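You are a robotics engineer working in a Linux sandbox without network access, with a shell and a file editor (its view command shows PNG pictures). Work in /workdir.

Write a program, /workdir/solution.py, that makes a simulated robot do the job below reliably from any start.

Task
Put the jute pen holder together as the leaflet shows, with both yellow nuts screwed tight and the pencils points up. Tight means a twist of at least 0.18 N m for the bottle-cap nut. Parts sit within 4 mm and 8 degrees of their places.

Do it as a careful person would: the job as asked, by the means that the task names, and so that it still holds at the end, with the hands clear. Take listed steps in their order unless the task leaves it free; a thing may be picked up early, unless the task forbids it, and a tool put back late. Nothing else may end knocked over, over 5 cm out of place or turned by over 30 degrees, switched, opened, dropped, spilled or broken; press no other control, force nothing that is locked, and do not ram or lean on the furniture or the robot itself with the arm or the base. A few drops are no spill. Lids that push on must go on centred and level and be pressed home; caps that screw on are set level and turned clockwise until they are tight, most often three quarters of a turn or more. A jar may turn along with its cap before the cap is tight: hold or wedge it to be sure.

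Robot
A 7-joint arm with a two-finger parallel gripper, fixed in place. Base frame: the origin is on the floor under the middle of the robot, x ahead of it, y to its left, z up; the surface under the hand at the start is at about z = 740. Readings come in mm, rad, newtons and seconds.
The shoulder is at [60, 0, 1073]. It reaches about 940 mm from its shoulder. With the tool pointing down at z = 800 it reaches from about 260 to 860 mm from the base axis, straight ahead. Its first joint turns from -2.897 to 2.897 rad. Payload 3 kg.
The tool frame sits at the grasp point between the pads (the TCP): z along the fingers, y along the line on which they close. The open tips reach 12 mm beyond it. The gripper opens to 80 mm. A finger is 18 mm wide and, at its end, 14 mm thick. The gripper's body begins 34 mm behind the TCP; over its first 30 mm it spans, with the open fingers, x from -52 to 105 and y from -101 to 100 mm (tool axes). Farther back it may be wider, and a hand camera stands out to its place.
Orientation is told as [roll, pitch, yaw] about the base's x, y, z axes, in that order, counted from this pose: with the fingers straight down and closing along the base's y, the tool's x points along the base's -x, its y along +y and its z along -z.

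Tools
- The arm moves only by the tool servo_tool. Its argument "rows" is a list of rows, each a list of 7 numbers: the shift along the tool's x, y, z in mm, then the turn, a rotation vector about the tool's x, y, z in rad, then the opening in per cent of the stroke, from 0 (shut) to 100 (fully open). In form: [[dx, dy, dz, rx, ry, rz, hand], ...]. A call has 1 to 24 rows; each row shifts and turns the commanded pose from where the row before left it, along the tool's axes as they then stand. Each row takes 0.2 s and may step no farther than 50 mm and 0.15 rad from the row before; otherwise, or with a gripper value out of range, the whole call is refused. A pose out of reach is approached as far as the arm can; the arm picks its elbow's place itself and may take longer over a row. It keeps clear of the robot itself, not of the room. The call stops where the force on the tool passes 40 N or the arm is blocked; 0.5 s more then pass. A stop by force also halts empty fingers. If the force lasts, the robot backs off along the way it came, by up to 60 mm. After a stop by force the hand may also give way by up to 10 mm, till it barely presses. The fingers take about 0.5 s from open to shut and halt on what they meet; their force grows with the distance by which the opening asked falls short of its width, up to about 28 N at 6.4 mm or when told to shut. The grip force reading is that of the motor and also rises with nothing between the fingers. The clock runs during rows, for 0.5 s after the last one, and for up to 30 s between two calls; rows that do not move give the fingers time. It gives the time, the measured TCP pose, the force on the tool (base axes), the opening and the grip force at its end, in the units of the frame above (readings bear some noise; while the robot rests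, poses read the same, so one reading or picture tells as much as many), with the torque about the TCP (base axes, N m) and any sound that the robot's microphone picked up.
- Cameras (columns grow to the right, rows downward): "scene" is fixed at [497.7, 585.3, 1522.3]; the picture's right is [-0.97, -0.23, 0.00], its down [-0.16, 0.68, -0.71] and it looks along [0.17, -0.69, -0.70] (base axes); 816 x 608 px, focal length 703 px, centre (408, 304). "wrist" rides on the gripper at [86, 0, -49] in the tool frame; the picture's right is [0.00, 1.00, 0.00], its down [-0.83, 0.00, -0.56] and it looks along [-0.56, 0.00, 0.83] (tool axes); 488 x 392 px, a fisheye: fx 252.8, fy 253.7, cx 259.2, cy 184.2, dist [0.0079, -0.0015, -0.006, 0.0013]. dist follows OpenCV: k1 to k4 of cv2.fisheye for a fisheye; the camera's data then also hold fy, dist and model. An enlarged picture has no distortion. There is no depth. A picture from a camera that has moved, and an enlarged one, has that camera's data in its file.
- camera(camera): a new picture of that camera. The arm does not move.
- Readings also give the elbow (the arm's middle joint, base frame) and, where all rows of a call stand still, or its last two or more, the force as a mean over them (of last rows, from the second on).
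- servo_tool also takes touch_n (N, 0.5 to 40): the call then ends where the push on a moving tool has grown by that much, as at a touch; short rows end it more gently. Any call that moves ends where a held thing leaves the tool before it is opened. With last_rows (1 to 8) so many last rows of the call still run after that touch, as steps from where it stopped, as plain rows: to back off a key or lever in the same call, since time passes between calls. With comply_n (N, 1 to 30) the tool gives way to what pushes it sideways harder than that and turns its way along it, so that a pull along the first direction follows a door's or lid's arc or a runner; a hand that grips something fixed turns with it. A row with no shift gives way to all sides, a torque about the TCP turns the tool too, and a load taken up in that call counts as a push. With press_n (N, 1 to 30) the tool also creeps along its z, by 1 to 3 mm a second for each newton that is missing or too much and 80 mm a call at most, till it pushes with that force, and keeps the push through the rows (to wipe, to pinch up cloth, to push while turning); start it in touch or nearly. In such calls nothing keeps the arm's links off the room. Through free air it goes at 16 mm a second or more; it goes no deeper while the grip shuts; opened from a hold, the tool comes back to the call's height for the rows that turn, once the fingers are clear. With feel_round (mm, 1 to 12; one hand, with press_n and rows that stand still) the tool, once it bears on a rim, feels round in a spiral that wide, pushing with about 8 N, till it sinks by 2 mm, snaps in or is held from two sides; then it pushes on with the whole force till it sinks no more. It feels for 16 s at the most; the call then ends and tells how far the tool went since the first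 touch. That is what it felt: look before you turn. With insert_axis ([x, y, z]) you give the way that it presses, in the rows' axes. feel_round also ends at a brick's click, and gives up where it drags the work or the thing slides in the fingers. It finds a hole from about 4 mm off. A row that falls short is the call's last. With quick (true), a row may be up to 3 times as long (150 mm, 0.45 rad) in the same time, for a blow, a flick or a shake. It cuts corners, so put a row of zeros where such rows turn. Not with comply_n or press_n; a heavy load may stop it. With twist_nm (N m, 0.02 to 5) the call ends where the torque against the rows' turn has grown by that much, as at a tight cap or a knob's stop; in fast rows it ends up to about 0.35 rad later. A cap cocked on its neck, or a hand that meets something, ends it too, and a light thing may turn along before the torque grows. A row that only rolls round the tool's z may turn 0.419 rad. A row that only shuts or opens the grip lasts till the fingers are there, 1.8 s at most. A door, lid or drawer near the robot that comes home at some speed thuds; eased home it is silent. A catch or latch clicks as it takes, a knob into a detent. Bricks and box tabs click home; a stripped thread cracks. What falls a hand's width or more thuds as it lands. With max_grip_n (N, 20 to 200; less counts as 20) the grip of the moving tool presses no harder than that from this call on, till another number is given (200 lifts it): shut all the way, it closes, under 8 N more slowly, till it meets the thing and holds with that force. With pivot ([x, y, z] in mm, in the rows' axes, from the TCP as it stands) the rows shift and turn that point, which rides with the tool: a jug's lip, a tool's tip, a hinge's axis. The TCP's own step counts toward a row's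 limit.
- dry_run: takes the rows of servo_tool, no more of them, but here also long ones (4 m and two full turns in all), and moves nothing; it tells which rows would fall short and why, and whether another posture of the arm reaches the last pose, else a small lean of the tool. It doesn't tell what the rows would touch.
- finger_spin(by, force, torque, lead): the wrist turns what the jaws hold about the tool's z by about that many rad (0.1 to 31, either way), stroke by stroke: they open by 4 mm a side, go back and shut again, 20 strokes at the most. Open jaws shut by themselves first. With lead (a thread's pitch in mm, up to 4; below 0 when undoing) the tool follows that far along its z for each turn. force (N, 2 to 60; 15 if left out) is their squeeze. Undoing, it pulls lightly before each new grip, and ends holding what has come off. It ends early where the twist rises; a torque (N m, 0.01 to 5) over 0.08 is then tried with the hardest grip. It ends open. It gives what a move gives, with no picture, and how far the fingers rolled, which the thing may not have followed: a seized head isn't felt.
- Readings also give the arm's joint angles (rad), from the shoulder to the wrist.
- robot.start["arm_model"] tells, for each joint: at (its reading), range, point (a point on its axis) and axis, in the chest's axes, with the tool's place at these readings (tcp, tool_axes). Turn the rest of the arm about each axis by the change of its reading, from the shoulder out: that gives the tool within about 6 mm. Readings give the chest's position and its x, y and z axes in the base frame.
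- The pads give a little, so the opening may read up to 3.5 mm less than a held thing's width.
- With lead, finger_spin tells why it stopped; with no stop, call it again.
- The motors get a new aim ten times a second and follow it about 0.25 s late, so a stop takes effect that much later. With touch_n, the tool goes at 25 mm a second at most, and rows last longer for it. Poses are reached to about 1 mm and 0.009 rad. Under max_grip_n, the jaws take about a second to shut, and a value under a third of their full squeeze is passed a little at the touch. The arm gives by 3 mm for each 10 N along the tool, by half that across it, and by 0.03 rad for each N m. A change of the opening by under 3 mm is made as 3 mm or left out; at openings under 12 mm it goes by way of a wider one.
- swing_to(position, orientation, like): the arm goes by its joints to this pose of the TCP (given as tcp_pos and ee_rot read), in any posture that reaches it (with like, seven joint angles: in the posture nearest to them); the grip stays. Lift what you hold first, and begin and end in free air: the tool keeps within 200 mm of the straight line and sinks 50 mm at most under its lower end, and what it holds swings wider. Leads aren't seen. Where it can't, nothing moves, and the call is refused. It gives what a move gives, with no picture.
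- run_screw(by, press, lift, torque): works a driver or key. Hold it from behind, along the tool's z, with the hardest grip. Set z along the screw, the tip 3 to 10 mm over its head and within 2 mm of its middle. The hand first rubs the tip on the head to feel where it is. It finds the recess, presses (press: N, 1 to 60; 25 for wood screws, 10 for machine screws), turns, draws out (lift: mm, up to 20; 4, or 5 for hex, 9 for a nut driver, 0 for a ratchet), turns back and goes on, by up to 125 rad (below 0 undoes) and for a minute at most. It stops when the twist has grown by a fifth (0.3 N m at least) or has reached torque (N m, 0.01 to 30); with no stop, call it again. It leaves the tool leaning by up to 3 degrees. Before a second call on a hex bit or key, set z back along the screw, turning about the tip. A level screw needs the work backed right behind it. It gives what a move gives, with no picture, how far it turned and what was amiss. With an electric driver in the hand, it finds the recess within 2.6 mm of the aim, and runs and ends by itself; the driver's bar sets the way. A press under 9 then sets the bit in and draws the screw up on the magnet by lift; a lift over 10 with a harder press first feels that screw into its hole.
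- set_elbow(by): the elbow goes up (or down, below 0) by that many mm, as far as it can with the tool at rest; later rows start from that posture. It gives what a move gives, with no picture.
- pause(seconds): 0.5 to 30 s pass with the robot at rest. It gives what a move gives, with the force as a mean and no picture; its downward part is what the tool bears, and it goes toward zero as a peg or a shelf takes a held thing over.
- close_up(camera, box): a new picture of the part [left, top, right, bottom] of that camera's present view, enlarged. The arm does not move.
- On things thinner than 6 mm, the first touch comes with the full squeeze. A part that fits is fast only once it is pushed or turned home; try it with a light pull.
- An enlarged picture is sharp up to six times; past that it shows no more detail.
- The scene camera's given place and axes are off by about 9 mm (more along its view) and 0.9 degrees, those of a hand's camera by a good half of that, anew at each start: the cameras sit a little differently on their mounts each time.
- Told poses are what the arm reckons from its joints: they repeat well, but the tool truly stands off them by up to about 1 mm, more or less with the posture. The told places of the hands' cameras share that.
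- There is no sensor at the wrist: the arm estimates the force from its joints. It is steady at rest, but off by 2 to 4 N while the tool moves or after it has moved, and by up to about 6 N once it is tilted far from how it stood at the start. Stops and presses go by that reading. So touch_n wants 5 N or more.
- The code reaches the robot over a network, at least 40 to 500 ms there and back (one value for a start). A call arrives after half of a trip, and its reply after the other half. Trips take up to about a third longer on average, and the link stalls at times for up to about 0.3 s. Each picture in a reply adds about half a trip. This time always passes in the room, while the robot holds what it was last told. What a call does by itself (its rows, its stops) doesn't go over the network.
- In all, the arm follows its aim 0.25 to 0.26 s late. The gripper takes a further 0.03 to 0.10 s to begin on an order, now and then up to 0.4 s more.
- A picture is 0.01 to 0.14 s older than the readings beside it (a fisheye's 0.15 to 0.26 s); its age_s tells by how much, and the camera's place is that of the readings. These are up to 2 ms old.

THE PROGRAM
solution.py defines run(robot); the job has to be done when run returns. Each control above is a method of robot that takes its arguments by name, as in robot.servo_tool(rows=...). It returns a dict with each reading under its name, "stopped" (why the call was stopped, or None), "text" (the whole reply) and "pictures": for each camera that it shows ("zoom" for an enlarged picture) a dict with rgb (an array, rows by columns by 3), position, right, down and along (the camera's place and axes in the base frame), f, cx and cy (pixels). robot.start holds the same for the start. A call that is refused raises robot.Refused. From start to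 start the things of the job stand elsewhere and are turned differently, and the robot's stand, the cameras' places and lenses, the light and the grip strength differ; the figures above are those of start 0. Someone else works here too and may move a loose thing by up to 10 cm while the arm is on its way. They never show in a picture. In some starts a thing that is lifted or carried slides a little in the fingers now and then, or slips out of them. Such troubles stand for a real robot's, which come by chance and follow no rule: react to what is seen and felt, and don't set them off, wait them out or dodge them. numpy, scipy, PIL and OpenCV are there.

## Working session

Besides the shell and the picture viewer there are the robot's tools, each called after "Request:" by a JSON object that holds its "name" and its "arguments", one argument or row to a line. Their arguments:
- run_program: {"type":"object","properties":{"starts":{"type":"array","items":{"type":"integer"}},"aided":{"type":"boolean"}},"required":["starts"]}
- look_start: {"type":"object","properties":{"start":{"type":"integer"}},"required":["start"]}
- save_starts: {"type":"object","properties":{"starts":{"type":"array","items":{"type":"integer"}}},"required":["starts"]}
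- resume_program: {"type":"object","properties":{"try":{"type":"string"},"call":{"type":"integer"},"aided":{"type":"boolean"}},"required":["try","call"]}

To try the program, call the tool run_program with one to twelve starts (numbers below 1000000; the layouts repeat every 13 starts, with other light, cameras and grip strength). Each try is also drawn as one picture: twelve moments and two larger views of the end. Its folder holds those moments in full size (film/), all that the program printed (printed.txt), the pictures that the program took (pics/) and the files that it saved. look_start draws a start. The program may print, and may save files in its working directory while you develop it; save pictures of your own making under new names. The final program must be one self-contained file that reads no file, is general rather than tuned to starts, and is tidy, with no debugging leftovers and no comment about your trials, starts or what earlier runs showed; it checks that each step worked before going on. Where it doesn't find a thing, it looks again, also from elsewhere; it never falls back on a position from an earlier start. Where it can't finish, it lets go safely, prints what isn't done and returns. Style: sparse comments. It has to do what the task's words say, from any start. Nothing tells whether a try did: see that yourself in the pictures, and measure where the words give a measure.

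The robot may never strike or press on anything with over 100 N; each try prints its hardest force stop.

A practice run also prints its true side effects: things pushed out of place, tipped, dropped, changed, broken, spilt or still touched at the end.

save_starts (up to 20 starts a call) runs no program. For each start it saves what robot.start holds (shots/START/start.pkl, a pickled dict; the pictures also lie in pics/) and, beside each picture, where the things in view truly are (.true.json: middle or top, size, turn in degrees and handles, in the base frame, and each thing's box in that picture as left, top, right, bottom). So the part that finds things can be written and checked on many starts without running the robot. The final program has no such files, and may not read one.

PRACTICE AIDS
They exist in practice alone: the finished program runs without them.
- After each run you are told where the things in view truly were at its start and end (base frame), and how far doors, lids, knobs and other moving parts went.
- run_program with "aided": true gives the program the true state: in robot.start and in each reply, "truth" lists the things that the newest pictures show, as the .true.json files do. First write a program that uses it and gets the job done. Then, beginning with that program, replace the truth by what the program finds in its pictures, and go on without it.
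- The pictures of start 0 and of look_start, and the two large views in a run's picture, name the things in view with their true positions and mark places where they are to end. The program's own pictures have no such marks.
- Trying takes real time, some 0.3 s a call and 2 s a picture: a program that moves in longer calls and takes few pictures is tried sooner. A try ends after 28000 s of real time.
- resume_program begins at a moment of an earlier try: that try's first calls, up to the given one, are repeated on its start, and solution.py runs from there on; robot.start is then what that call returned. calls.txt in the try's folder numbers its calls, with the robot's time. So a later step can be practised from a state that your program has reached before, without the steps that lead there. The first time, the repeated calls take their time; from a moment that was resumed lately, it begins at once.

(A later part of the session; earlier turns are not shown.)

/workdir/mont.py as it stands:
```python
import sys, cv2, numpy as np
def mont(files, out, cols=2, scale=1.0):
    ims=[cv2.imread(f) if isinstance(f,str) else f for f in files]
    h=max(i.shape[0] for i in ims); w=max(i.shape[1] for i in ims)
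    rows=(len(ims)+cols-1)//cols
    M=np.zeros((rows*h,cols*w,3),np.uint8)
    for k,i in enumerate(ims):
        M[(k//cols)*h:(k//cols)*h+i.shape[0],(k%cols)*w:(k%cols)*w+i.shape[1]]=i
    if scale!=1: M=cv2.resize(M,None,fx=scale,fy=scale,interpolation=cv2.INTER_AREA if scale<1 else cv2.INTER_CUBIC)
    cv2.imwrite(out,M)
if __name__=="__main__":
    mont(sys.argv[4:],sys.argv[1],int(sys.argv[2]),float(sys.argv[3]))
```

```bash
cd /workdir && cat src/i_move.py src/j_scout.py
```

```text
# ---------------------------------------------------------------- getting about

class Mover:
    """Takes the hand, and what it holds, from place to place without touching anything."""

    def __init__(self, arm, eyes, world):
        self.arm, self.kin, self.eyes, self.world = arm, arm.kin, eyes, world
        self.held = None

    def outline(self):
        """Points on the hand and its load, in the tool's frame."""
        points = [HAND_POINTS, *(solid.edges(EZ, 25)[0] for solid in fingers(self.arm.width))]
        return np.vstack(points + ([self.held.points()[::7]] if self.held else []))

    def check_grip(self):
        if self.held and not self.arm.holds():
            raise Setback(f"the {self.held.kind} slipped out")

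    def feel(self, *args):
        done = self.arm.feel(*args)
        self.check_grip()
        return done

    def go(self, *poses, **options):
        arm = self.arm
        unhindered = arm.move(*poses, **options) or "blocked" in arm.reading["stopped"]
        self.check_grip()
        if not unhindered or np.linalg.norm(arm.pose.p - poses[-1].p) > 6 or angle_between(arm.pose, poses[-1]) > 0.2:
            self.world.mishaps.append(poses[-1])
            raise Setback("the way was blocked")

    def raised(self, pose, joints, level, points):
        """The pose lifted till its lowest point is at that level, and moved in or out if the reach asks for it."""
        high = pose.up(max(0, self.world.table + level - pose(points)[:, 2].min()))
        outward = (high.p - self.kin.shoulder) * (1, 1, 0)
        for _ in range(40):
            if high.p[2] > pose.p[2] and self.kin.slack(high) < 3:
                high = high.moved(unit(outward) * 4 * np.sign(550 - np.linalg.norm(outward)))
        return high, self.kin.solve(high, joints)

    def inward(self, pose, joints, distance):
        """The pose drawn towards the middle of the bench."""
        pose = pose.moved(unit((self.world.middle - pose.p) * (1, 1, 0)) * distance)
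        return pose, None if joints is None else self.kin.solve(pose, joints)

    def margin(self, a, b, sky, points):
        """By how much a swing between two postures has more room than it needs. Near its ends it needs little."""
        share = np.linspace(0, 1, int(np.abs(b - a).max() / 0.05) + 2)
        rooms = np.array([min(sky.room(self.kin.forward(q)[0](points)), self.world.arm_room(self.kin.limbs(q)))
                          for q in a + np.outer(share, b - a)])
        return (rooms - np.minimum(12, np.minimum(rooms[0] + 50 * share, rooms[-1] + 50 * share[::-1]) - 1)).min()

    def route(self, goal, joints, sky, points):
        """Ways out from the hand's place and from the goal, between whose ends the arm can swing."""
        tops = [thing.points()[:, 2].max() - self.world.table for thing in self.world.loose]
        best, most = None, -12
        for detours in ((0, 0), (0, 110), (110, 0), (110, 110), (220, 220)):
            for level in range(int(max([50] + tops)) + 20, 340, 20):
                ends = self.raised(self.arm.pose, self.arm.joints, level, points), self.raised(goal, joints, level, points)
                (first, a), (last, b) = (self.inward(*end, detour) for end, detour in zip(ends, detours))
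                if a is None or b is None:
                    continue
                headroom = min(sky.headroom(pose.moved((end.p - pose.p) * share)(points))
                               for pose, (end, _) in zip((first, last), ends) for share in np.linspace(0, 1, 8))
                margin = min(headroom - 12, self.margin(a, b, sky, points)) if headroom > 0 else -99
                if margin > most + 1 or margin > 0:
                    best, most = ([ends[0][0], first], b, ends[1][0]), margin
                if margin > 0:
                    return best
        if not best:
            raise Setback("no free way was found")
        return best

    def swing(self, joints):
        """By the joints; a swing that bows out far goes in halves, so that its path is known."""
        arm = self.arm
        path = [self.kin.forward(q)[0] for q in np.linspace(arm.joints, joints, 13)]
        bow = np.array([pose.p for pose in path]) - np.linspace(path[0].p, path[-1].p, 13)
        if bow[:, 2].min() < -35 or np.linalg.norm(bow, axis=1).max() > 130:
            self.swing((arm.joints + joints) / 2)
            path = path[6:]
        if not arm.swing(path[-1], joints):
            self.go(*path[1:])
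        self.check_grip()
        if np.linalg.norm(arm.pose.p - path[-1].p) > 15:
            raise Setback("the way was blocked")

    def travel(self, goal, joints=None, opening=None):
        arm = self.arm
        joints = self.kin.posture(goal) if joints is None else self.kin.solve(goal, joints)
        self.world.mishaps.append(goal)
        if joints is None:
            raise Setback("a place is out of reach")
        sky, points, start = self.world.skyline(), self.outline(), arm.pose
        turn = rotvec(start.R.T @ goal.R)
        line = [Pose(start.p + (goal.p - start.p) * t, start.R @ rot(turn * t)) for t in np.linspace(0, 1, 12)]
        rooms = [sky.room(pose(points)) for pose in line]
        slight = np.linalg.norm((goal.p - start.p)[:2]) < 8 and np.linalg.norm(turn) < 0.05
        if np.abs(joints - arm.joints).max() > 0.5 or (min(rooms) < 12 and not slight):
            for _ in range(3):
                way_up, posture, over_goal = self.route(goal, joints, sky, points)
                expected = self.kin.solve(way_up[-1], arm.joints)
                if np.linalg.norm(way_up[-1].p - arm.pose.p) > 3:
                    self.go(*way_up, step=30, rest=0)
                if expected is None or np.abs(expected - arm.joints).max() < 0.12:
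                    break
            self.swing(posture)
            if np.linalg.norm(over_goal.p - arm.pose.p) > 20:
                self.go(over_goal, step=30, rest=0)
        arm.opening = arm.opening if self.held else opening or arm.opening
        self.go(goal, step=25)
        self.world.mishaps.remove(goal)

    def vantage(self, points, distance, turn=0, tilt=-10, *without):
        """Goes where the camera sees the points well, as nearly as may be from the given side."""
        points = np.reshape(points, (-1, 3))
        centre, sky, outline = points.mean(0), self.world.skyline(), self.outline()
        options = []
        for t, lean, far in itertools.product((0, 35, -35, 70, -70, 115, -115, 160), (-20, 0, 18), (0, 60, 130)):
            axes = tool_axes(self.kin.azimuth(centre) + t * DEG, lean * DEG)
            pose = self.eyes.looking_at(centre, axes, distance + far)
            if self.kin.slack(pose) > 10 and sky.room(pose(outline)) > 25:
                hidden = self.world.hidden(pose(EYE), points[::len(points) // 30 + 1], *without)
                cost = abs(wrap((t - turn) * DEG)) + abs(lean - tilt) / 40 + far / 80
                options.append((cost + 4 * hidden + 7 * self.world.ill_luck(pose), pose))
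        for _, pose in sorted(options, key=lambda option: option[0]):
            joints = self.kin.posture(pose)
            if joints is not None and self.world.arm_room(self.kin.limbs(joints)) > 15:
                return self.travel(pose, joints)
        raise Setback("a place cannot be looked at")


# ---------------------------------------------------------------- finding things

LYING = rot(EY * 90 * DEG)
KIT = {"yoke": 1, "base": 1, "tall can": 1, "short can": 1, "orange divider": 1, "blue divider": 1,
       "blue pencil": 1, "red pencil": 1, "yellow pencil": 1, "red bangle": 2, "green bangle": 2, "nut": 2, "reel": 2}
RACK_MATES = ("blue divider", "red pencil", "yellow pencil")
# places to look down on, in the frame of the yoke on its cradle
OVERVIEWS = ((20, -300), (-220, -300), (-220, -40), (30, -60), (290, 0), (270, -280))


def rests(kind):
    """How a part may lie over the table's origin, with the turns to try: as laid out, then as fallen."""
    half, full, one = np.arange(0, 180, 6) * DEG, np.arange(0, 360, 8) * DEG, [0.0]
    if kind.endswith("pencil"):
        return [(Pose((-PENCIL / 2, 0, z), LYING), np.arange(0, 180, 4) * DEG) for z in (18, 3.5)]
    if kind.endswith("divider"):
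        return [(Pose(EZ * 4), half[::2]), (Pose((0, DIVIDER / 2, 2), rot(EX * 90 * DEG)), full)]
    if kind.endswith("can"):
        return [(Pose(), one), (Pose((-(TALL if kind == "tall can" else SHORT) / 2, 0, 25), LYING), full)]
    return {"yoke": [(Pose(EZ * 16), half), (Pose(), half)], "base": [(Pose(), full)],
            "reel": [(Pose(), one), (Pose((-REEL / 2, 0, 13.5), LYING), half[::2])],
            "nut": [(Pose(), one), (Pose((-NUT / 2, 0, 15), LYING), half[::2]), (Pose(EZ * NUT, DOWN), one)]
            }.get(kind, [(Pose(), one)])


def middle(thing):
    points = np.vstack([solid.cloud for solid in thing.solids if solid.paint])
    return thing.pose((points.min(0) + points.max(0)) / 2)


def look_alike_turns(kind):
    """Turns of a part that hardly change its silhouette."""
    if kind.endswith("divider"):
        return [EY * angle for angle in ROUND[::9]]
    return [EX * angle for angle in TWOFOLD[:1 + kind.endswith(("pencil", "can", "nut"))]]


def turned_over(thing):
    centre = Pose(middle(thing), thing.pose.R)
    return thing.at(centre * Pose(R=rot(EY * np.pi)) * centre.inv() * thing.pose)


def right_way_up(thing):
    return turned_over(thing) if thing.pose.R[2, 2] < 0 and len(look_alike_turns(thing.kind)) == 1 else thing


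def telltale(thing, views):
    """Speaks for a pose where a pencil's cone is lighter than its surroundings, or a nut's top alone is yellow."""
    scores = []
    for view in views:
        sight = unit(middle(thing) - view.camera.p)
        if thing.kind.endswith("pencil"):
            cone = thing.pose([(0, 0, z) for z in (118.5, 120.5, 122.5, 124.5)])
            side = unit(np.cross(thing.pose.R[:, 2], sight))
            left, centre, right = (view.sample(view.project(cone + side * k)[None]).mean() + 10 for k in (-7, 0, 7))
            scores.append(np.clip(np.log(2 * centre / (left + right)), -0.15, 0.15))
        elif thing.kind == "nut" and abs(sight @ thing.pose.R[:, 2]) > 0.2:
            top = sight @ thing.pose.R[:, 2] < 0
            face = thing.pose([(8 * np.cos(angle), 8 * np.sin(angle), NUT * top) for angle in ROUND])
            yellow = likeness(view.sample(view.project(face)[None]), "yellow").mean()
            scores.append(0.3 * (yellow if top else 1 - yellow) - 0.3)
    return np.mean(scores or 0)


def match(thing, views, frame, sigma, others, trials=None, reaches=(2.5, 1.2, 0.8), step=1.5):
    """The thing shifted and turned about a frame to fit the views, and how much of its outline fits."""
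    relative = frame.inv() * thing.pose
    sights = [Sight(view, thing, lambda x, view=view: (view.camera, frame.nudged(x) * relative),
                    [view.hand, *others], step) for view in views]
    x, share = fit(sights, sigma, trials, reaches)
    return thing.at(frame.nudged(x) * relative), share


class Scout:
    """Finds the parts and keeps the world up to date."""

    def __init__(self, arm, eyes, mover, world):
        self.arm, self.eyes, self.mover, self.world = arm, eyes, mover, world
        self.frame = None
        self.sure = 0.58    # the share of an outline that has to fit
        self.searches = 0   # how often the missing part has been looked for

    def settle(self, thing, views, reach, *without, height=0.7, extra=()):
        """Fits a resting thing within reach (mm) of where it is thought to be."""
        centre = middle(thing)
        turns = thing.pose.lean > 0.3 or thing.kind in ("base", "yoke") or thing.kind.endswith("divider")
        turn = reach / np.linalg.norm(thing.points() - centre, axis=1).max() * 0.7 if turns else 1e-4
        trials = grid(6, i0=(reach, reach / 8), i1=(reach, reach / 8), i5=(turn * turns, turn / 5))
        fine = views[0].dist is None
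        return match(thing, views, Pose(centre), (reach, reach, height, 1e-3, 1e-3, turn),
                     [*self.world.around(centre, thing, *without), *extra], trials,
                     (2.5, 1.2, 0.8) if fine else (4, 3), 1.5 if fine and thing.kind != "base" else 3)

    def overview(self, spot):
        """A wide picture from well above the leaflet."""
        kin = self.arm.kin
        for tilt in (-20, -8, 4, 16):
            pose = self.eyes.looking_at(spot, tool_axes(kin.azimuth(spot), tilt * DEG), 400)
            pose = pose.up(max(0, self.world.table + 295 - pose.p[2]))
            if kin.slack(pose) > 15 and kin.posture(pose) is not None:
                self.mover.travel(pose, opening=80)
                return [self.eyes.wide()]
        return []

    def first_sight(self):
        """Roughly where the yoke is, from the first pictures or else from a look round."""
        kin, table = self.arm.kin, self.world.table
        pictures = self.arm.robot.start["pictures"]
        scene = View(pictures["scene"])
        scene.clear = np.ones(scene.rgb.shape[:2], bool)
        views = [scene, self.eyes.wrist(pictures["wrist"])]
        heading = kin.azimuth(self.arm.pose.p)
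        for turn in (0, 35, -35, 70, -70, 0):
            found = [Chart([view], table, kin.shoulder, 950).find(part("yoke", Pose(EZ * 16)), np.arange(18) * 10 * DEG, 1)[0]
                     for view in views]
            score, pose = max(found, key=lambda pair: pair[0], default=(0, None))
            if score > 0.25:
                return pose
            views = self.overview(flat(*kin.shoulder[:2], table, heading + turn * DEG)(EX * 480))
        raise Setback("the kit is not to be seen")

    def set_frame(self, yoke):
        frame = flat(*yoke.p[:2], self.world.table, yoke.yaw)
        self.frame = frame.turned(np.pi, frame.p) if frame.inv()(self.arm.kin.shoulder)[1] > 0 else frame
        self.world.middle = self.frame((0, -230, 0))

    def calibrate_on_fingers(self, views):
        eyes = self.eyes
        eyes.correction, _ = fit([self.finger_sight(view) for view in views], [5, 5, 5, 0.003, 0.003, 0.003],
                                 grid(6, i0=(9, 0.75), i1=(9, 0.75), i2=(9, 1.5)), (1.5, 0.8))

    @staticmethod
    def finger_sight(view):
        return Sight(view, Thing("fingers", fingers(view.width, True), view.tool),
                     lambda x: (view.told.nudged(x[:6]), view.tool), step=1.0)

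    def finger_views(self, opening):
        self.arm.grip(opening)
        return [self.eyes.zoom(self.arm.pose((0, side * (opening / 2 + 7), 2)), 17) for side in SIDES]

    def calibrate_on_base(self, finger_views):
        """The camera's mounting and the table's height, from the base as seen from all sides."""
        world, base, views = self.world, self.world.base, []
        for turn, tilt in ((0, -20), (0, 18), (70, 0), (-70, 0), (160, 0)):
            self.mover.vantage(base.pose([(u, 0, 25) for u in (-100, 0, 100)]), 245, turn, tilt, base)
            views += [self.eyes.zoom(base.pose((u, 0, 25)), 80) for u in (-65, 65)]
        sights = [Sight(view, base, lambda x, view=view: (view.told.nudged(x[:6]), base.pose.nudged(x[6:])),
                        [view.hand, *world.around(base.pose.p, base)], 3) for view in views]
        sigma = [5, 5, 5, 0.012, 0.012, 0.012, 10, 10, 10, 1e-3, 1e-3, 0.05]
        x, _ = fit(sights, sigma, None, (8, 5, 2.5), np.r_[self.eyes.correction, np.zeros(6)])
        x, share = fit(sights + [self.finger_sight(view) for view in finger_views], sigma, None, (1.5, 1, 0.8), x)
        if share < 0.5:
            raise Setback("the base does not look the same from all sides")
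        self.eyes.correction = x[:6]
        world.table += x[8]

    def chart(self, views, centre, reach, *without):
        chart = Chart(views, self.world.table, centre, reach)
        for thing in self.world.things(*without):
            if thing.solids[0].paint:
                chart.explain(thing)
        return chart

    def merit(self, score, thing, share, near):
        """How likely a fit is to be the part. Look-alikes lie among the clutter at the bench's outskirts."""
        world, centre = self.world, middle(thing)
        if any(other.kind == thing.kind != "base" and np.linalg.norm(middle(other) - centre) < 11 for other in world.things()):
            return 0
        away = min(np.linalg.norm(centre - near), 300) + 4 * max(np.linalg.norm(centre - world.middle) - 400, 0)
        cluttered = (np.linalg.norm(world.clutter - centre[:2], axis=1) < 15).any()
        return 0.7 * score + 1.4 * share - away / 1500 - 0.4 * cluttered

    def candidates(self, chart, kind, ways, near, count):
        """Where things of a kind may rest on the table, with their merits, the likeliest first."""
        found = []
        for rest, yaws in ways:
            for score, pose in chart.find(part(kind, rest), yaws, count):
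                if score > 0.15:
                    thing, share = self.settle(part(kind, pose), chart.views, 12, height=0.01)
                    found.append((self.merit(score, thing, share, near), thing))
        return sorted(found, key=lambda pair: -pair[0])

    def leaning(self, kind, views, centre, reach):
        """Scores, fits and shares of a part that may lie on other things or lean against them."""
        others, fine = self.world.things(), views[0].dist is None
        found = tumble(part(kind, Pose()), views, others, np.r_[centre[:2], self.world.table], reach, 3)
        for score, pose in found:
            thing = part(kind, pose)
            centre = middle(thing)
            attitudes = [pose.R @ rot(turn) for turn in look_alike_turns(kind)] if fine else [pose.R]
            if fine and pose is found[0][1] and kind in ("nut", "reel", "short can"):
                attitudes += [np.eye(3), *(rot(EZ * yaw) @ LYING for yaw in ROUND[::4])]
            for attitude in attitudes:
                guess = thing.at(Pose(centre, attitude @ pose.R.T) * pose.moved(-centre))
                seen, share = match(guess, views, Pose(centre), (5, 5, 5, 0.15, 0.15, 0.15), self.world.around(centre),
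                                    None, (6, 4, 2.5, 1.2, 0.8) if fine else (5, 4, 3), 2)
                yield score, right_way_up(seen), share

    def take_stock(self, views, kinds):
        """Fills the world with the likeliest things of these kinds."""
        world = self.world
        world.base, world.loose, world.fixed, world.clutter = None, [], [], np.zeros((0, 2))
        chart = self.chart(views, self.frame((0, -120, 0)), 560)
        for kind in kinds:
            for _ in range(KIT[kind]):
                near = middle(world.loose[-1]) if kind in RACK_MATES and world.loose else world.middle
                found = self.candidates(chart, kind, rests(kind)[:1], near, 7 if kind == "reel" else 3)
                if found and found[0][0] > 0.3:
                    thing = found[0][1]
                    chart.explain(thing)
                    if kind == "base":
                        world.base = thing
                    else:
                        world.loose.append(thing)
                    if kind == "yoke":
                        self.set_frame(thing.pose)
                        world.fixed = [part("cradle", self.frame), self.find_leaflet(views)]
                        chart.explain(world.fixed[-1])
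        if not world.base or not world.fixed:
            raise Setback("the base or the yoke is not to be seen")
        self.map_table(chart)

    def find_leaflet(self, views):
        guess = self.frame * Pose((0, 100, 0))
        return match(part("leaflet", guess), views, guess, (80, 80, 0.01, 1e-3, 1e-3, 0.3), [],
                     grid(6, i0=(72, 6), i1=(45, 3), i5=(0.24, 0.015)), (8, 4, 3), 5)[0]

    def map_table(self, chart):
        """The wall at the table's far side, the bare wood, and whatever else lies there."""
        world, frame = self.world, self.frame
        wood, seen = chart.layer("wood", 0)
        places = np.stack([chart.x, chart.y, np.full(wood.shape, world.table)], -1)
        u, v, _ = np.moveaxis(frame.inv()(places), -1, 0)
        side = -np.sign(frame.inv()(self.arm.kin.shoulder)[0])

        def edge(outward, band):
            for reach in range(300, 560, 4):
                strip = band & (np.abs(outward - reach - 12) < 12) & (seen > 0.5)
                if strip.sum() > 50 and wood[strip].mean() < 0.15:
                    return reach
            return 560

        far, front = edge(side * u, np.abs(v + 170) < 170), edge(-v, np.abs(u) < 250)
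        wall = box((side * (far + 20), side * (far + 60)), (-1000, 500), (0, 700))
        sill = box((side * (far - 50), side * (far + 20)), (-1000, -front), (270, 350))
        world.walls = [Thing("wall", [wall, sill], frame)]
        top = (side * u < far - 10) & (-v < front - 10) & (v < 220) & (seen > 0.5)
        odd = ndimage.binary_opening(top & ((wood < 0.25) | (chart.layer("beech", 24)[0] > 0.4)), iterations=2)
        world.clutter = places[odd][::3, :2]
        world.unclutter(*world.things())
        world.bare = places[ndimage.binary_erosion(top, iterations=26) & (wood > 0.5)][::17, :2]

    def examine_racks(self):
        """A closer look at the pencils and the dividers, which also tells where their racks are."""
        world = self.world
        for name, rack, turn in (("pencil", "pencil rack", 0), ("divider", "divider rack", -35)):
            things = [thing for thing in world.loose if thing.kind.endswith(name)]
            if things:
                points = np.vstack([thing.points()[::40] for thing in things])
                self.mover.vantage(points, 230, turn, 0, *things)
                view = self.eyes.zoom(points, 25)
                for thing in things:
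                    thing.pose = self.recognise(thing, [view], 12)[0].pose
                centre = np.median([thing.pose(EZ * 64.5 * (name == "pencil")) for thing in things], 0)
                world.fixed.append(part(rack, flat(*centre[:2], world.table, self.frame.yaw)))
                world.unclutter(world.fixed[-1])

    def recognise(self, thing, views, reach):
        """Fits a loose thing in close-ups; a long one may lie either way round."""
        guesses = [thing, turned_over(thing)] if thing.kind == "nut" and telltale(thing, views) < -0.15 else [thing]
        if thing.pose.lean > 0.3 and thing.kind.endswith(("pencil", "can", "divider")):
            guesses = [way.at(way.pose.moved(thing.pose.R[:, 2] * shift))
                       for way in (thing, turned_over(thing)) for shift in (0, -14, 14)]
        seen, share = max((self.settle(guess, views, reach, thing) for guess in guesses),
                          key=lambda pair: pair[1] + telltale(pair[0], views))
        for angle in ROUND[::6] if share < 0.75 else ():
            guess = seen.at(thing.pose.moved(rot(EZ * angle) @ EX * 2 * reach))
            other, better = self.settle(guess, views, reach, thing)
            if better > share + 0.1:
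                seen, share = other, better
        return seen, share

    def face(self, thing, turn):
        """Goes to look at the place where a thing may be."""
        self.world.loose.append(thing)
        try:
            self.mover.vantage(thing.points()[::20], 180, turn, 0, thing)
        finally:
            self.world.loose.pop()

    def confirm(self, guesses):
        """Looks at a place from two sides; takes the part into the world if it is there."""
        world, seen, views = self.world, guesses[0], []
        for turn in (-50, 50):
            try:
                self.face(seen, turn + 60 * (self.searches - 1))
            except Setback:
                continue
            views.append(self.eyes.zoom(seen.points()[::20], 30))
        if not views:
            return False
        level = [guess for guess in guesses if np.sin(2 * guess.pose.lean) < 0.02]
        fits = [(*self.recognise(guess, views, 14), 0) for guess in level]
        if not any(share > 0.8 for _, share, _ in fits):
            fits += [(thing, share, 0.06) for _, thing, share in self.leaning(seen.kind, views, middle(seen), 70)]
        seen, share, freedom = max(fits, key=lambda fit: fit[1] - fit[2] + telltale(fit[0], views))
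        if share - freedom > self.sure:
            world.loose.append(seen)
            world.unclutter(seen)
        return share - freedom > self.sure

    def search(self, kind, near):
        """Looks for a missing part from more and more places."""
        near = np.r_[near[:2], self.world.table]
        spots = sorted((self.frame((u, v, 0)) for u, v in OVERVIEWS), key=lambda spot: np.linalg.norm(spot - near))
        aside = rot(EZ * self.arm.kin.azimuth(near)) @ EY * 70
        self.searches += 1
        views, tried = self.overview(near - aside), []
        for spot in (near + aside, *spots):
            views += self.overview(spot)
            if not views:
                continue
            ranked = self.candidates(self.chart(views[-3:], spot, 330), kind, rests(kind), near, 5)
            ranked += [(self.merit(*fit, near) - 0.3, fit[1]) for fit in self.leaning(kind, views[-3:], spot, 200)]
            found = [thing for merit, thing in sorted(ranked, key=lambda pair: -pair[0]) if merit > 0.6 / self.searches]
            for _ in range(3):
                found = [thing for thing in found if all(np.linalg.norm(middle(thing) - p) > 20 for p in tried)]
                if found:
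                    tried.append(middle(found[0]))
                    if self.confirm([thing for thing in found if np.linalg.norm(middle(thing) - tried[-1]) < 45]):
                        self.searches = 0
                        return
        raise Setback(f"the {kind} is not to be found")

    def find_base(self):
        world = self.world
        views = self.overview(world.base.pose.p)
        chart = self.chart(views, world.base.pose.p, 280, world.base, *world.fitted)
        found = views and self.candidates(chart, "base", rests("base"), world.base.pose.p, 2)
        if not found:
            raise Setback("the base is not to be found")
        world.move_base(found[0][1].pose)
        points = world.base.points()[::100]
        self.mover.vantage(points, 245, 0, 0, world.base, *world.fitted)
        self.locate_base(self.eyes.zoom(points, 20), 14)

    def locate_base(self, view, reach, *extra):
        """Refines the base's place; tells whether it was seen."""
        seen, share = self.settle(self.world.base, [view], reach, extra=extra)
        if share > 0.35:
            self.world.move_base(flat(*seen.pose.p[:2], self.world.table, seen.pose.yaw))
        return share > 0.35

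    def survey(self):
        world, eyes = self.world, self.eyes
        self.set_frame(self.first_sight())
        views = [view for u, v in OVERVIEWS for view in self.overview(self.frame((u, v, 0)))]
        gains = white_balance(views)
        eyes.gains = eyes.gains * gains
        for view in views:
            view.rgb *= gains
        finger_views = self.finger_views(80) + self.finger_views(30)
        self.calibrate_on_fingers(finger_views)
        self.take_stock([eyes.correct(view) for view in views], list(KIT)[:4])
        self.calibrate_on_base(finger_views)
        self.take_stock([eyes.correct(view) for view in views], KIT)
        self.examine_racks()
```

```bash
cd /workdir && cat src/z_dev.py mock.py replay.py an.py x_lay.py
```

```text
# ================================================================ DEV HOOKS
import pickle as _pk, base64 as _b64, traceback as _tb, time as _time, zlib as _zl, os as _os
np.set_printoptions(precision=2, suppress=True, linewidth=200)
_LOG = []; _S = dict(calls=0, clock=0.0, job=None, n=0)
def _log(*a):
    _LOG.append(f"[{_S['calls']:4d} {_S['clock']:6.1f}] " + " ".join(str(x) for x in a))
    with open("log.txt", "a") as f: f.write(_LOG[-1] + "\n")
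class _Robot:
    def __init__(s, r): s._r = r; s.start = r.start; s.Refused = r.Refused
    def __getattr__(s, name):
        if name.startswith("__"): raise AttributeError(name)
        def call(**k):
            _S["calls"] += 1
            try: rep = getattr(s._r, name)(**k)
            except s._r.Refused as e:
                _log("REFUSED", name, str(e)[:200]); raise
            _S["clock"] = rep.get("clock", _S["clock"]); _S["last"] = rep
            if rep.get("stopped") and "as was asked" not in rep["stopped"]: _log("  stopped:", rep["stopped"][:150], "F", rep.get("force"), "T", rep.get("torque"))
            for line in rep.get("text", "").split("\n"):
                if "sound" in line.lower() or "heard" in line.lower(): _log("  SOUND", line[:150])
            return rep
        return call
def _draw(view, thing, others, tag):
    im = np.ascontiguousarray(np.clip(view.rgb, 0, 255).astype(np.uint8)[..., ::-1]) if not hasattr(view, "_im") else view._im
    o = Outline(view, view.camera, thing, [view.hand, *others], 1.5)
    if len(o.uv):
        o.scan(1.0, 14); o.match(np.zeros(len(o.uv)), 0.4)
        for uv, w, of, s in zip(o.uv, o.weight, o.offset, o.scale):
            ok = w > 0.12 and abs(of / s) < np.hypot(.4, .8 / s)
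            cv2.circle(im, (int(round(uv[0] * 16)), int(round(uv[1] * 16))), 18, (255, 80, 0) if ok else (255, 0, 255), -1, cv2.LINE_AA, 4)
    view._im = im; view._k = getattr(view, "_k", 0) + 1
    cv2.putText(im, tag, (4, 14 * view._k), 0, .45, (0, 0, 0), 3); cv2.putText(im, tag, (4, 14 * view._k), 0, .45, (255, 255, 255), 1)
    cv2.imwrite(f"f{view._call:04d}.jpg", im)
_match = match
def match(thing, views, frame, sigma, others, *a, **k):
    t = _time.process_time(); seen, share = _match(thing, views, frame, sigma, others, *a, **k)
    if views[0].dist is None:
        d = frame.inv() * seen.pose * thing.pose.inv() * frame
        _log(f"    fit {thing.kind:14s} sh {share:.2f} d", d.p, "deg", np.degrees(rotvec(d.R)).round(1), f"{_time.process_time() - t:.1f}s")
        for t in _S.get("last", {}).get("truth") or []:
            c = seen.pose(np.array(_MID[thing.kind])) if thing.kind in _MID else None
            if c is not None and np.linalg.norm(c - t["centre"]) < 14 and thing.kind.split()[-1] in t["name"]: _log("        truth err", c - t["centre"], "tilt", t["tilt"], "mine", round(np.degrees(seen.pose.lean), 1))
        if len(views) == 1: _draw(views[0], seen, others, f"{views[0]._call} {thing.kind} {share:.2f}")
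        else: _S["views"] = views
        _FITS.append((views[0]._call, thing.kind, (thing.pose.p, thing.pose.R), (frame.p, frame.R), sigma, [(o.kind, o.pose.p, o.pose.R) for o in others], a, k))
    return seen, share
_MID = {k: (0, 0, h / 2) for k, h in {"base": 66, "tall can": 117, "short can": 70, "reel": 34, "yoke": 5, "nut": 15, "red bangle": 12, "green bangle": 12, "orange divider": 56, "blue divider": 56, "red pencil": 135, "yellow pencil": 135, "blue pencil": 135}.items()}
_FITS = []; _VIEWS = {}
_wrist = Eyes.wrist
def _w(self, picture):
    v = _wrist(self, picture); v._call = _S["calls"]
    _VIEWS[v._call] = dict(jpg=cv2.imencode(".jpg", np.asarray(picture["rgb"])[..., :3], [cv2.IMWRITE_JPEG_QUALITY, 97, cv2.IMWRITE_JPEG_SAMPLING_FACTOR, cv2.IMWRITE_JPEG_SAMPLING_FACTOR_444])[1].tobytes(), pic={k: x for k, x in picture.items() if k != "rgb"}, tool=(v.tool.p, v.tool.R), width=v.width, corr=self.correction.copy(), gains=self.gains.copy())
    return v
Eyes.wrist = _w
def _hook(cls, name, after=None, before=None):
    f = getattr(cls, name)
    def g(self, *a, **k):
        if before: before(self, *a, **k)
        r = f(self, *a, **k)
        if after: after(self, r, *a, **k)
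        return r
    setattr(cls, name, g)
def _hd(job, p): return round(np.degrees(wrap(np.arctan2(-p.R[0, 1], p.R[1, 1]) - job.world.base.pose.yaw)))
def _save(job, tag):
    rob = job.arm.robot; rd = job.arm.reading
    job.arm.robot = job.eyes.robot = None; job.arm.reading = {k: v for k, v in rd.items() if k not in ("pictures", "truth")}
    st = dict(arm={k: v for k, v in job.arm.__dict__.items()}, eyes={k: v for k, v in job.eyes.__dict__.items() if k not in ("arm", "lens")},
              world=job.world.__dict__, held=(job.mover.held, 0), scout={k: v for k, v in job.scout.__dict__.items() if k not in ("arm", "eyes", "mover", "world")}, left=len(job.left), own={k: v for k, v in job.__dict__.items() if k not in ("arm", "eyes", "world", "mover", "scout", "left")},
              lens={k: v for k, v in job.eyes.lens.__dict__.items() if k != "rgb"})
    _pk.dump(_plain(st), open(f"state{_S['calls']:04d}.pkl", "wb"))
    job.arm.robot = job.eyes.robot = rob; job.arm.reading = rd
    _log("STATE", tag)
def _plain(o):
    if isinstance(o, Thing): return ("@T", o.kind, _plain(o.pose), None if o.kind in SHAPES else _plain(o.solids))
    if isinstance(o, Step): return None
    if isinstance(o, (Pose, Solid, Kinematics, Grasp)): return ("@O", type(o).__name__, _plain({k: v for k, v in o.__dict__.items() if k != "cloud"}))
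    if isinstance(o, dict): return {k: _plain(v) for k, v in o.items()}
    if isinstance(o, (list, tuple)): return type(o)(_plain(v) for v in o)
    return o
def _rich(o):
    if isinstance(o, tuple) and o and isinstance(o[0], str) and o[0] == "@T": return Thing(o[1], SHAPES[o[1]] if o[3] is None else _rich(o[3]), _rich(o[2]))
    if isinstance(o, tuple) and o and isinstance(o[0], str) and o[0] == "@O":
        x = object.__new__(globals()[o[1]]); x.__dict__.update(_rich(o[2])); return x
    if isinstance(o, dict): return {k: _rich(v) for k, v in o.items()}
    if isinstance(o, (list, tuple)): return type(o)(_rich(v) for v in o)
    return o
def _restore(robot, blob):
    st = _rich(_pk.loads(blob)); job = object.__new__(Job)
    job.arm = object.__new__(Arm); job.arm.__dict__.update(st["arm"]); job.arm.robot = robot
    job.eyes = object.__new__(Eyes); job.eyes.__dict__.update(st["eyes"]); job.eyes.robot = robot; job.eyes.arm = job.arm
    job.eyes.lens = object.__new__(View); job.eyes.lens.__dict__.update(st["lens"]); job.eyes.lens.rgb = np.zeros((392, 488, 3))
    job.world = World(740); job.world.__dict__.update(st["world"])
    job.mover = Mover(job.arm, job.eyes, job.world); job.mover.held, _ = st["held"]
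    job.scout = Scout(job.arm, job.eyes, job.mover, job.world); job.scout.__dict__.update(st["scout"])
    job.left = leaflet()[18 - st["left"]:]; job.__dict__.update(st["own"])
    return job
def _stock(self, r, *a, **k):
    F = self.frame.inv()
    _log("stock table", round(self.world.table, 2), "clutter", len(self.world.clutter), "wall", self.world.walls[0].solids[0].pose.p[0], "corr", self.eyes.correction * [1, 1, 1, 1e3, 1e3, 1e3])
    _log("   ", "; ".join(f"{t.kind} {middle(t)[:2].round(1)}" for t in [self.world.base] + self.world.loose))
_hook(Scout, "take_stock", _stock)
_hook(Job, "do", before=lambda self, step: (_log("=== STEP", step, step.seat.p), self.surveyed and _save(self, step.kind)))
_hook(Scout, "survey", lambda self, r: (setattr(_S["job"], "surveyed", True), _save(_S["job"], "surveyed")))
def _chosen(self, r, things, step):
    th, g, p, direct = r
    _log(f"  plan{'' if direct else ' STOPOVER'} c{g.cost:.1f}+{p.cost:.1f} w{g.width} at", g.pose((0, 0, 3)).round(), f"tilt {np.degrees(np.arcsin(-g.pose.R[2, 0])):.0f} pick hd {_hd(self, p.pose)} roll {np.degrees(p.pose.R[2, 1]):.0f} op {p.opening} rm {p.room:.1f} slack {self.arm.kin.slack(p.pose):.0f}")
_hook(Job, "choose", _chosen)
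_hook(Job, "place", before=lambda self, step, p: _log(f"  put seat {step.seat.p} c{p.cost:.1f} hd {_hd(self, p.pose)} op {p.opening} rm {p.room:.1f} lift {p.lift}"))
_hook(Job, "stroke", lambda self, r, *a: _log(f"  twist {'T' if r else '-' if a[-1] else '.'}"))
_hook(Job, "hover", before=lambda self, th, p, _: p.stroke and _log(f"  strokes c{p.cost:.1f} hd {_hd(self, p.pose)} tilt {np.degrees(np.arcsin(-p.pose.R[2, 0])):.0f} op {p.opening} rm {p.room:.1f} stroke {np.degrees(p.stroke):.0f}"))
_hook(Job, "take", lambda self, r, *a: _log("  taken width", self.arm.width))
_hook(Job, "blockers", lambda self, r, *a: _log("  blockers", [t.kind for t in r]))
_hook(Job, "sideways", lambda self, r, *a: r.any() and _log("  sideways", r))
_hook(Job, "sight", lambda self, r, step, gate, **k: _log(f"  sight {gate} foot {self.foot():.1f} offset", r))
_hook(Job, "pass_gate", lambda self, r, *a: _log(f"  passed foot {self.foot():.1f}"))
_hook(Job, "lower", lambda self, r, *a: _log(f"  lowered foot {self.foot():.1f}", "F", self.arm.reading["force"]))
_hook(Job, "trace", lambda self, r, *a: _log("  traced", r))
_hook(Job, "tighten", lambda self, r, step: _log("  tight after", round(np.degrees(step.turned))))
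_hook(Scout, "search", before=lambda self, *a: _log("  SEARCH", *a))
_hook(Scout, "candidates", lambda self, r, chart, kind, *a: _S["job"].surveyed and _log("    candidates", kind, [(round(float(m), 2), middle(t).round().astype(int).tolist()) for m, t in r[:5]], "TRUTH", [(t["centre"], t["yaw"], t["tilt"]) for t in _S["last"].get("truth") or [] if all(w in t["name"] for w in kind.split())]))
def _truth(kind): return [(t["centre"], t["yaw"], t["tilt"]) for t in _S["last"].get("truth") or [] if all(w in t["name"] for w in kind.split())]
def _confirmed(self, r, guesses):
    th = self.world.loose[-1] if r else guesses[0]
    _log("  CONFIRM", r, th.kind, middle(th).round(1), "tilt", round(np.degrees(np.arccos(np.clip(th.pose.R[2, 2], -1, 1)))), "TRUTH", _truth(th.kind))
    for v in _S.pop("views", []): _draw(v, th, self.world.around(middle(th), th), f"{v._call} {th.kind} {r}")
_hook(Scout, "confirm", _confirmed)
_plan = Job.plan
def _timed(self, thing, *steps, rough=False):
    t = _time.process_time(); r = _plan(self, thing, *steps, rough=rough)
    if rough or _time.process_time() - t > 8: _log(f"  planning rough={rough} {bool(r)} {_time.process_time() - t:.1f}s")
    return r
Job.plan = _timed
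def _moved(self, r, *poses, **k):
    e = self.pose.p - poses[-1].p
    if "touch_n" in k or "twist_nm" in k or np.linalg.norm(e) > 2.2: _log("      move", "ok" if r else "STOP", "err", e, "mrad", (rotvec(self.pose.R @ poses[-1].R.T) * 1e3).round(), "F", self.reading["force"], "touch" if "touch_n" in k else f"T {self.reading['torque']}" if "twist_nm" in k else "")
_hook(Arm, "move", _moved)
def _gripped(self, r, *a, **k):
    job = _S["job"]
    _log("      grip", a, "->", self.width, self.reading["grasp_force"], "F", self.reading["force"], *(("T", self.reading["torque"], "off", self.pose.p - self.aim.p) if job.left and job.left[0].screw else ()))
_hook(Arm, "grip", _gripped)
_hook(Arm, "swing", lambda self, r, pose, q: r and np.abs(q - self.joints).max() > 0.08 and _log("      SWING posture off", (self.joints - q).round(2)))
_si = Setback.__init__
def _sb(self, *a):
    _si(self, *a); _log("!!! SETBACK", *a)
    if "way" in a[0] or "reach" in a[0] or "met" in a[0]: _log("      at", _S["job"].arm.pose.p, "q", _S["job"].arm.joints)
    n = len(_S["job"].left); _S[n] = _S.get(n, 0) + 1
    if _S[n] > _LIM[0] or _S["clock"] > _LIM[1]: raise KeyboardInterrupt("dev abort")
_hook(Job, "recover", before=lambda self: isinstance(_sys.exc_info()[1], Setback) or _log("!!! SETBACK (error)", _tb.format_exc()[-900:]))
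import sys as _sys
Setback.__init__ = _sb
_RESUME = None; _LIM = [6, 2000]
def _experiment(job): job.assemble(); job.stand_back()
def run(robot):
    robot = _Robot(robot)
    try:
        if _RESUME:
            _S["calls"] = _RESUME[0]; job = _restore(robot, _zl.decompress(_b64.b64decode(_RESUME[1])))
        else: job = Job(robot)
        _S["job"] = job; _experiment(job)
    except BaseException:
        _log(_tb.format_exc()[-1200:]); print(_tb.format_exc()[-400:])
    _pk.dump((_VIEWS, _FITS), open("fits.pkl", "wb"))
    print("calls", _S["calls"], "clock", _S["clock"], "left", len(job.left), "setbacks", len([l for l in _LOG if "SETBACK" in l]))
exec(open('/workdir/replay.py').read())
class Mock:
    class Refused(Exception): pass
    def __init__(s,job):
        s.job=job; s.pose=job.arm.pose; s.q=job.arm.joints; s.w=job.arm.width; s.obj=None; s.tz=0; s.n=0
        job.arm.robot=job.eyes.robot=s
    def rd(s):
        q=s.job.arm.kin.solve(s.pose,s.q); s.q=s.q if q is None else q; s.n+=1
        g=s.obj is not None and s.w<s.obj
        return {'tcp_pos':s.pose.p.tolist(),'ee_rot':Rotation.from_matrix(s.pose.R@DOWN).as_euler('xyz').tolist(),'joint angles':list(s.q),'grip_width':s.obj if g else s.w,'grasp_force':28*g,'stopped':None,'force':[0,0,0],'torque':[0,0,s.tz*g],'text':''}
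    def servo_tool(s,rows,**k):
        assert 1<=len(rows)<=24
        for r in rows:
            assert np.linalg.norm(r[:3])<=50 and np.linalg.norm(r[3:6])<=0.15 and 0<=r[6]<=100
            s.pose=s.pose.nudged(np.array(r)); s.w=r[6]*.8
        return s.rd()
    def swing_to(s,position,orientation,like):
        s.pose=reading_pose(dict(tcp_pos=position,ee_rot=orientation)); s.q=np.array(like); return s.rd()
exec(open('/workdir/dev.py').read())
import time,re
_z=open('/workdir/src/z_dev.py').read()
exec(_z[_z.index('def _rich'):_z.index('def _stock')]); import pickle as _pk
def rundir(tag): return sorted(glob.glob('/workdir/runs/'+(tag[:-1] if tag[-1]=='/' else tag+'*')))[-1]
def load_run(tag):
    V,F=pickle.load(open(rundir(tag)+'/fits.pkl','rb')); return V,F
def view_of(d,corr=None,gains=None):
    pic=dict(d['pic']); pic['rgb']=cv2.imdecode(np.frombuffer(d['jpg'],np.uint8),1)
    v=View(pic); v.rgb*=d['gains'] if gains is None else gains; v.tool=Pose(*d['tool']); v.width=d['width']; v.hand=Thing('hand',HAND+fingers(v.width),v.tool)
    v.camera=v.told.nudged(d['corr'] if corr is None else corr)
    if v.dist is not None: v.clear=v.uncovered([v.hand])
    return v
def job_of(tag,call=None):
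    fs=sorted(glob.glob(rundir(tag)+'/state*.pkl'))
    f=fs[0] if call is None else [f for f in fs if int(f[-8:-4])<=call][-1]
    return _restore(None,open(f,'rb').read())
def wides(tag):
    V,F=load_run(tag); job=job_of(tag)
    return job,[view_of(V[k],job.eyes.correction,job.eyes.gains) for k in sorted(V) if 0<k<40 and V[k]['pic'].get('model')=='fisheye']
import sys,re
import numpy as np
num=lambda s:np.array([float(x) for x in re.findall(r'-?\d+\.?\d*',s)])
for r in sys.argv[1:]:
    print('#####',r); out=''; last=None; best={}
    def flush():
        global out,best
        for (c,k),(sh,e) in best.items(): out+=f' {k[:1] if k!=kind else ""}{int(sh*100)}'+(f'(e{e:.1f})' if e>1.6 else '')
        best={}
    for l in open(f'runs/{r}/log.txt'):
        if not l.startswith('['): continue
        c=int(l[1:5]); b=l[14:].strip()
        if b.startswith('fit '):
            k=b[4:].split(' sh ')[0].strip(); sh=float(b.split(' sh ')[1][:4])
            if best and c!=list(best)[0][0]: flush()
            last=(c,k) if sh>best.get((c,k),(-1,))[0]+(0.1 if (c,k) in best else 0) else None
            if last: best[last]=(sh,0)
            continue
        if b.startswith('truth err'):
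            if last: e=np.linalg.norm(num(b.split('tilt')[0])); best[last]=(best[last][0],min(e,best[last][1] or 99))
            continue
        flush()
        if '=== STEP' in b: print(out); kind=b.split(' the ')[1].split(' [')[0]; out=f'{c:4d} {"TIGHTEN" if "tighten" in b else kind:14s}'
        elif b.startswith('plan'): out+=' '+re.sub(r' w\d+ at.*tilt (\S+) pick.*rm (\S+) slack',r' t\1 rm\2 sl',b[5:])+':'
        elif b.startswith('put'): out+=' |put '+re.sub(r'.*\] (c\S+) .* rm (\S+) lift ',r'\1 rm\2 l',b)+':'
        elif b.startswith('move STOP') and 'touch' in b: out+=f' STOP{num(b)[2]:.0f}'
        elif b.startswith('passed'): out+=' >'
        elif b.startswith('lowered'): out+=' low'+b.split()[2]
        elif b.startswith('traced'): out+=' '+b.split()[1]
        elif b.startswith('STATE surveyed'): out=out[:19]
        elif b.startswith('twist'): out+=' '+b[6:]
        elif any(k in b for k in ('SETBACK','SEARCH','SOUND','stopped:','tight after','sideways','blockers','CONFIRM','planning','FORCED')): out+=' <'+b[:130 if 'CONFIRM' in b else 70]+'>'
    flush(); print(out)
def _experiment(job):
    job.scout.survey(); job.surveyed = True
    w = job.world
    kinds = ["nut"] + [["short can", "reel"], ["orange divider", "yoke"], ["red pencil", "tall can"]][int(abs(job.arm.robot.start["tcp_pos"][1])) % 3]
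    for kind in kinds:
        _log("=== STEP lay the", kind, "[")
        step = [s for s in job.left if s.kind == kind][0]
        try:
            for _ in range(4):
                th = min((t for t in w.loose if t.kind == kind), key=lambda t: abs(np.linalg.norm(t.pose.p[:2]) - 550))
                legs = [s for s in job.stopovers(th) if (s.seat.lean > 1 or kind == "yoke") and s.drop]
                leg, plan = next((l, p) for l in legs for p in [job.plan(th, l)] if p)
                pose = job.hover(th, plan[1], 0.58)
                if pose is None:
                    w.loose.remove(th); job.scout.search(kind, th.pose.p); continue
                job.chances = -1; job.take(th, plan[0], pose); break
            for _ in range(3):
                try:
                    job.grasp.pose = job.mover.held.pose.inv()
                    leg, st = next((l, p) for l in legs for p in [job.target(job.in_hand(), l).stance(job.grasp)] if p)
                    th, h = job.place(leg, st); job.withdraw(h); break
                except Setback: job.recover()
            job.scout.search(kind, middle(th))
            th = w.loose[-1]
            if kind == "nut":
                for turn in (0, 70, 160, -70):
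                    job.scout.face(th, turn); v = job.eyes.zoom(th.points()[::20], 10); _draw(v, th.at(th.pose.up(500)), [], "nut")
            _save(job, kind)
            _log("  planning direct", (lambda p: p and [round(q.cost, 1) for q in p])(job.plan(th, step)))
            plan = job.plan_aside(th); pose = job.hover(th, plan[1], 0.58); job.chances = 0; job.take(th, plan[0], pose)
            for _ in range(3):
                try: job.deliver(step); break
                except Setback: job.recover()
            job.scout.confirm([w.loose.pop()])
        except Exception:
            _log("SETBACK-exc", _tb.format_exc()[-500:]); job.recover()
            if job.mover.held: return
_LIM = [12, 1200]
```

```bash
cd /workdir && cat t_route.py dev.py | head -80; ls runs | tail -30
```

```text
exec(open('/workdir/replay.py').read())
job=job_of('017_start4',371); job2=job_of('017_start4',360)
w=job.world; arm=job.arm; m=job.mover
print(arm.pose.p, w.walls[0].solids[0].pose.p, job.scout.frame.p, job.scout.frame.yaw/DEG)
pts=m.outline(); sky=w.skyline()
print('sky room',sky.room(arm.pose(pts)),'wall',w.walls[0].distance(arm.pose(pts)).min(),'arm',w.arm_room(arm.kin.forward(arm.joints)[1]))
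print([ (t.kind,t.pose.p.round()) for t in w.loose])
import pickle, sys, glob, json
sys.path.insert(0,'/workdir')
from mont import mont
for f in sorted(glob.glob('/workdir/src/[a-x]_*.py')): exec(compile(open(f).read(),f,'exec'))
def bgr(v): return np.ascontiguousarray(np.clip(v.rgb if hasattr(v,'rgb') else v,0,255).astype(np.uint8)[...,::-1])
def start(s): return pickle.load(open(f'/workdir/shots/{s}/start.pkl','rb'))
def mount_of(st): return reading_pose(st).inv()*View(st['pictures']['wrist']).told
np.set_printoptions(precision=3,suppress=True,linewidth=170)
def draw(view,camera,thing,others=(),im=None,step=2.0):
    im=bgr(view) if im is None else im
    o=Outline(view,camera,thing,others,step)
    if len(o.uv):
        o.scan(1.0,14); o.match(np.zeros(len(o.uv)),0.4)
        for uv,w,of,s in zip(o.uv,o.weight,o.offset,o.scale):
            ok=w>0.12 and abs(of/s)<np.hypot(.4,.8/s)
            cv2.circle(im,(int(round(uv[0]*16)),int(round(uv[1]*16))),20,(255,80,0) if ok else (255,0,255),-1,cv2.LINE_AA,4)
    return im
from scipy.optimize import least_squares
def shapes(sol): return [s for solid in sol if solid.paint for s in (solid,*solid.holes)]
def dimfit(items,p0,sig,reaches=(3,1.5,1,0.7),step=1.5):
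    """items: (view, f(p)->(camera,thing,others))"""
    keys=[k for k in p0 if sig.get(k,sig.get('*',0))>0]; p=dict(p0); S=np.array([sig.get(k,sig.get('*')) for k in keys]); x0=np.array([p0[k] for k in keys],float); x=x0.copy()
    def P(x): return {**p0,**dict(zip(keys,x))}
    for reach in reaches:
        J=[];r=[];w=[]
        for v,f in items:
            c,t,oth=f(P(x)); o=Outline(v,c,t,oth,step)
            if not len(o.uv): continue
            o.scan(reach,14); o.match(np.zeros(len(o.uv)),reach*.5)
            sh=shapes(t.solids); U=np.zeros_like(o.points)
            for i,s in enumerate(sh): m=o.shape==i; U[m]=s.pose.inv()(o.points[m])/s.half
            cols=[]
            for d in np.eye(len(x))*1e-4:
                c2,t2,_=f(P(x+d)); Q=np.zeros_like(U)
                for i,s in enumerate(shapes(t2.solids)): m=o.shape==i; Q[m]=s.pose(U[m]*s.half)
                cols.append(((v.project(t2.pose(Q),c2)-o.uv)*o.normal).sum(1)/1e-4/o.scale)
            J.append(np.column_stack(cols)); r.append(o.offset/o.scale); w.append(o.weight)
        J=np.vstack(J); r=np.concatenate(r); w=np.concatenate(w); d=np.zeros(len(x))
        for n in (reach*.6,reach*.4,reach*.3,reach*.3,reach*.3):
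            e=r-J@d; W=w/(1+(e/n)**2)**2/(2*n)**2
            d=np.linalg.solve((J.T*W)@J+np.diag(S**-2.),J.T@(W*r)-(x-x0)/S**2)
        x=x+d; e=r-J@d
    print('n',len(r),'med err',np.median(np.abs(e[w>.12])),'inl',np.mean((w>.12)&(np.abs(e)<.4)))
    return P(x)
def show(p): print({k:round(float(v),4 if abs(v)<.1 else 2) for k,v in p.items()})
016_start1
017_start0
017_start1
017_start4
018_start1
018_start12
018_start2
018_start4
018_start5
018_start7
019_start39
019_start41
019_start42
019_start43
019_start44
019_start45
019_start46
019_start47
019_start48
019_start49
019_start50
019_start51
020_start42
021_start44
022_start1
022_start11
022_start12
022_start4
022_start6
022_start8
```

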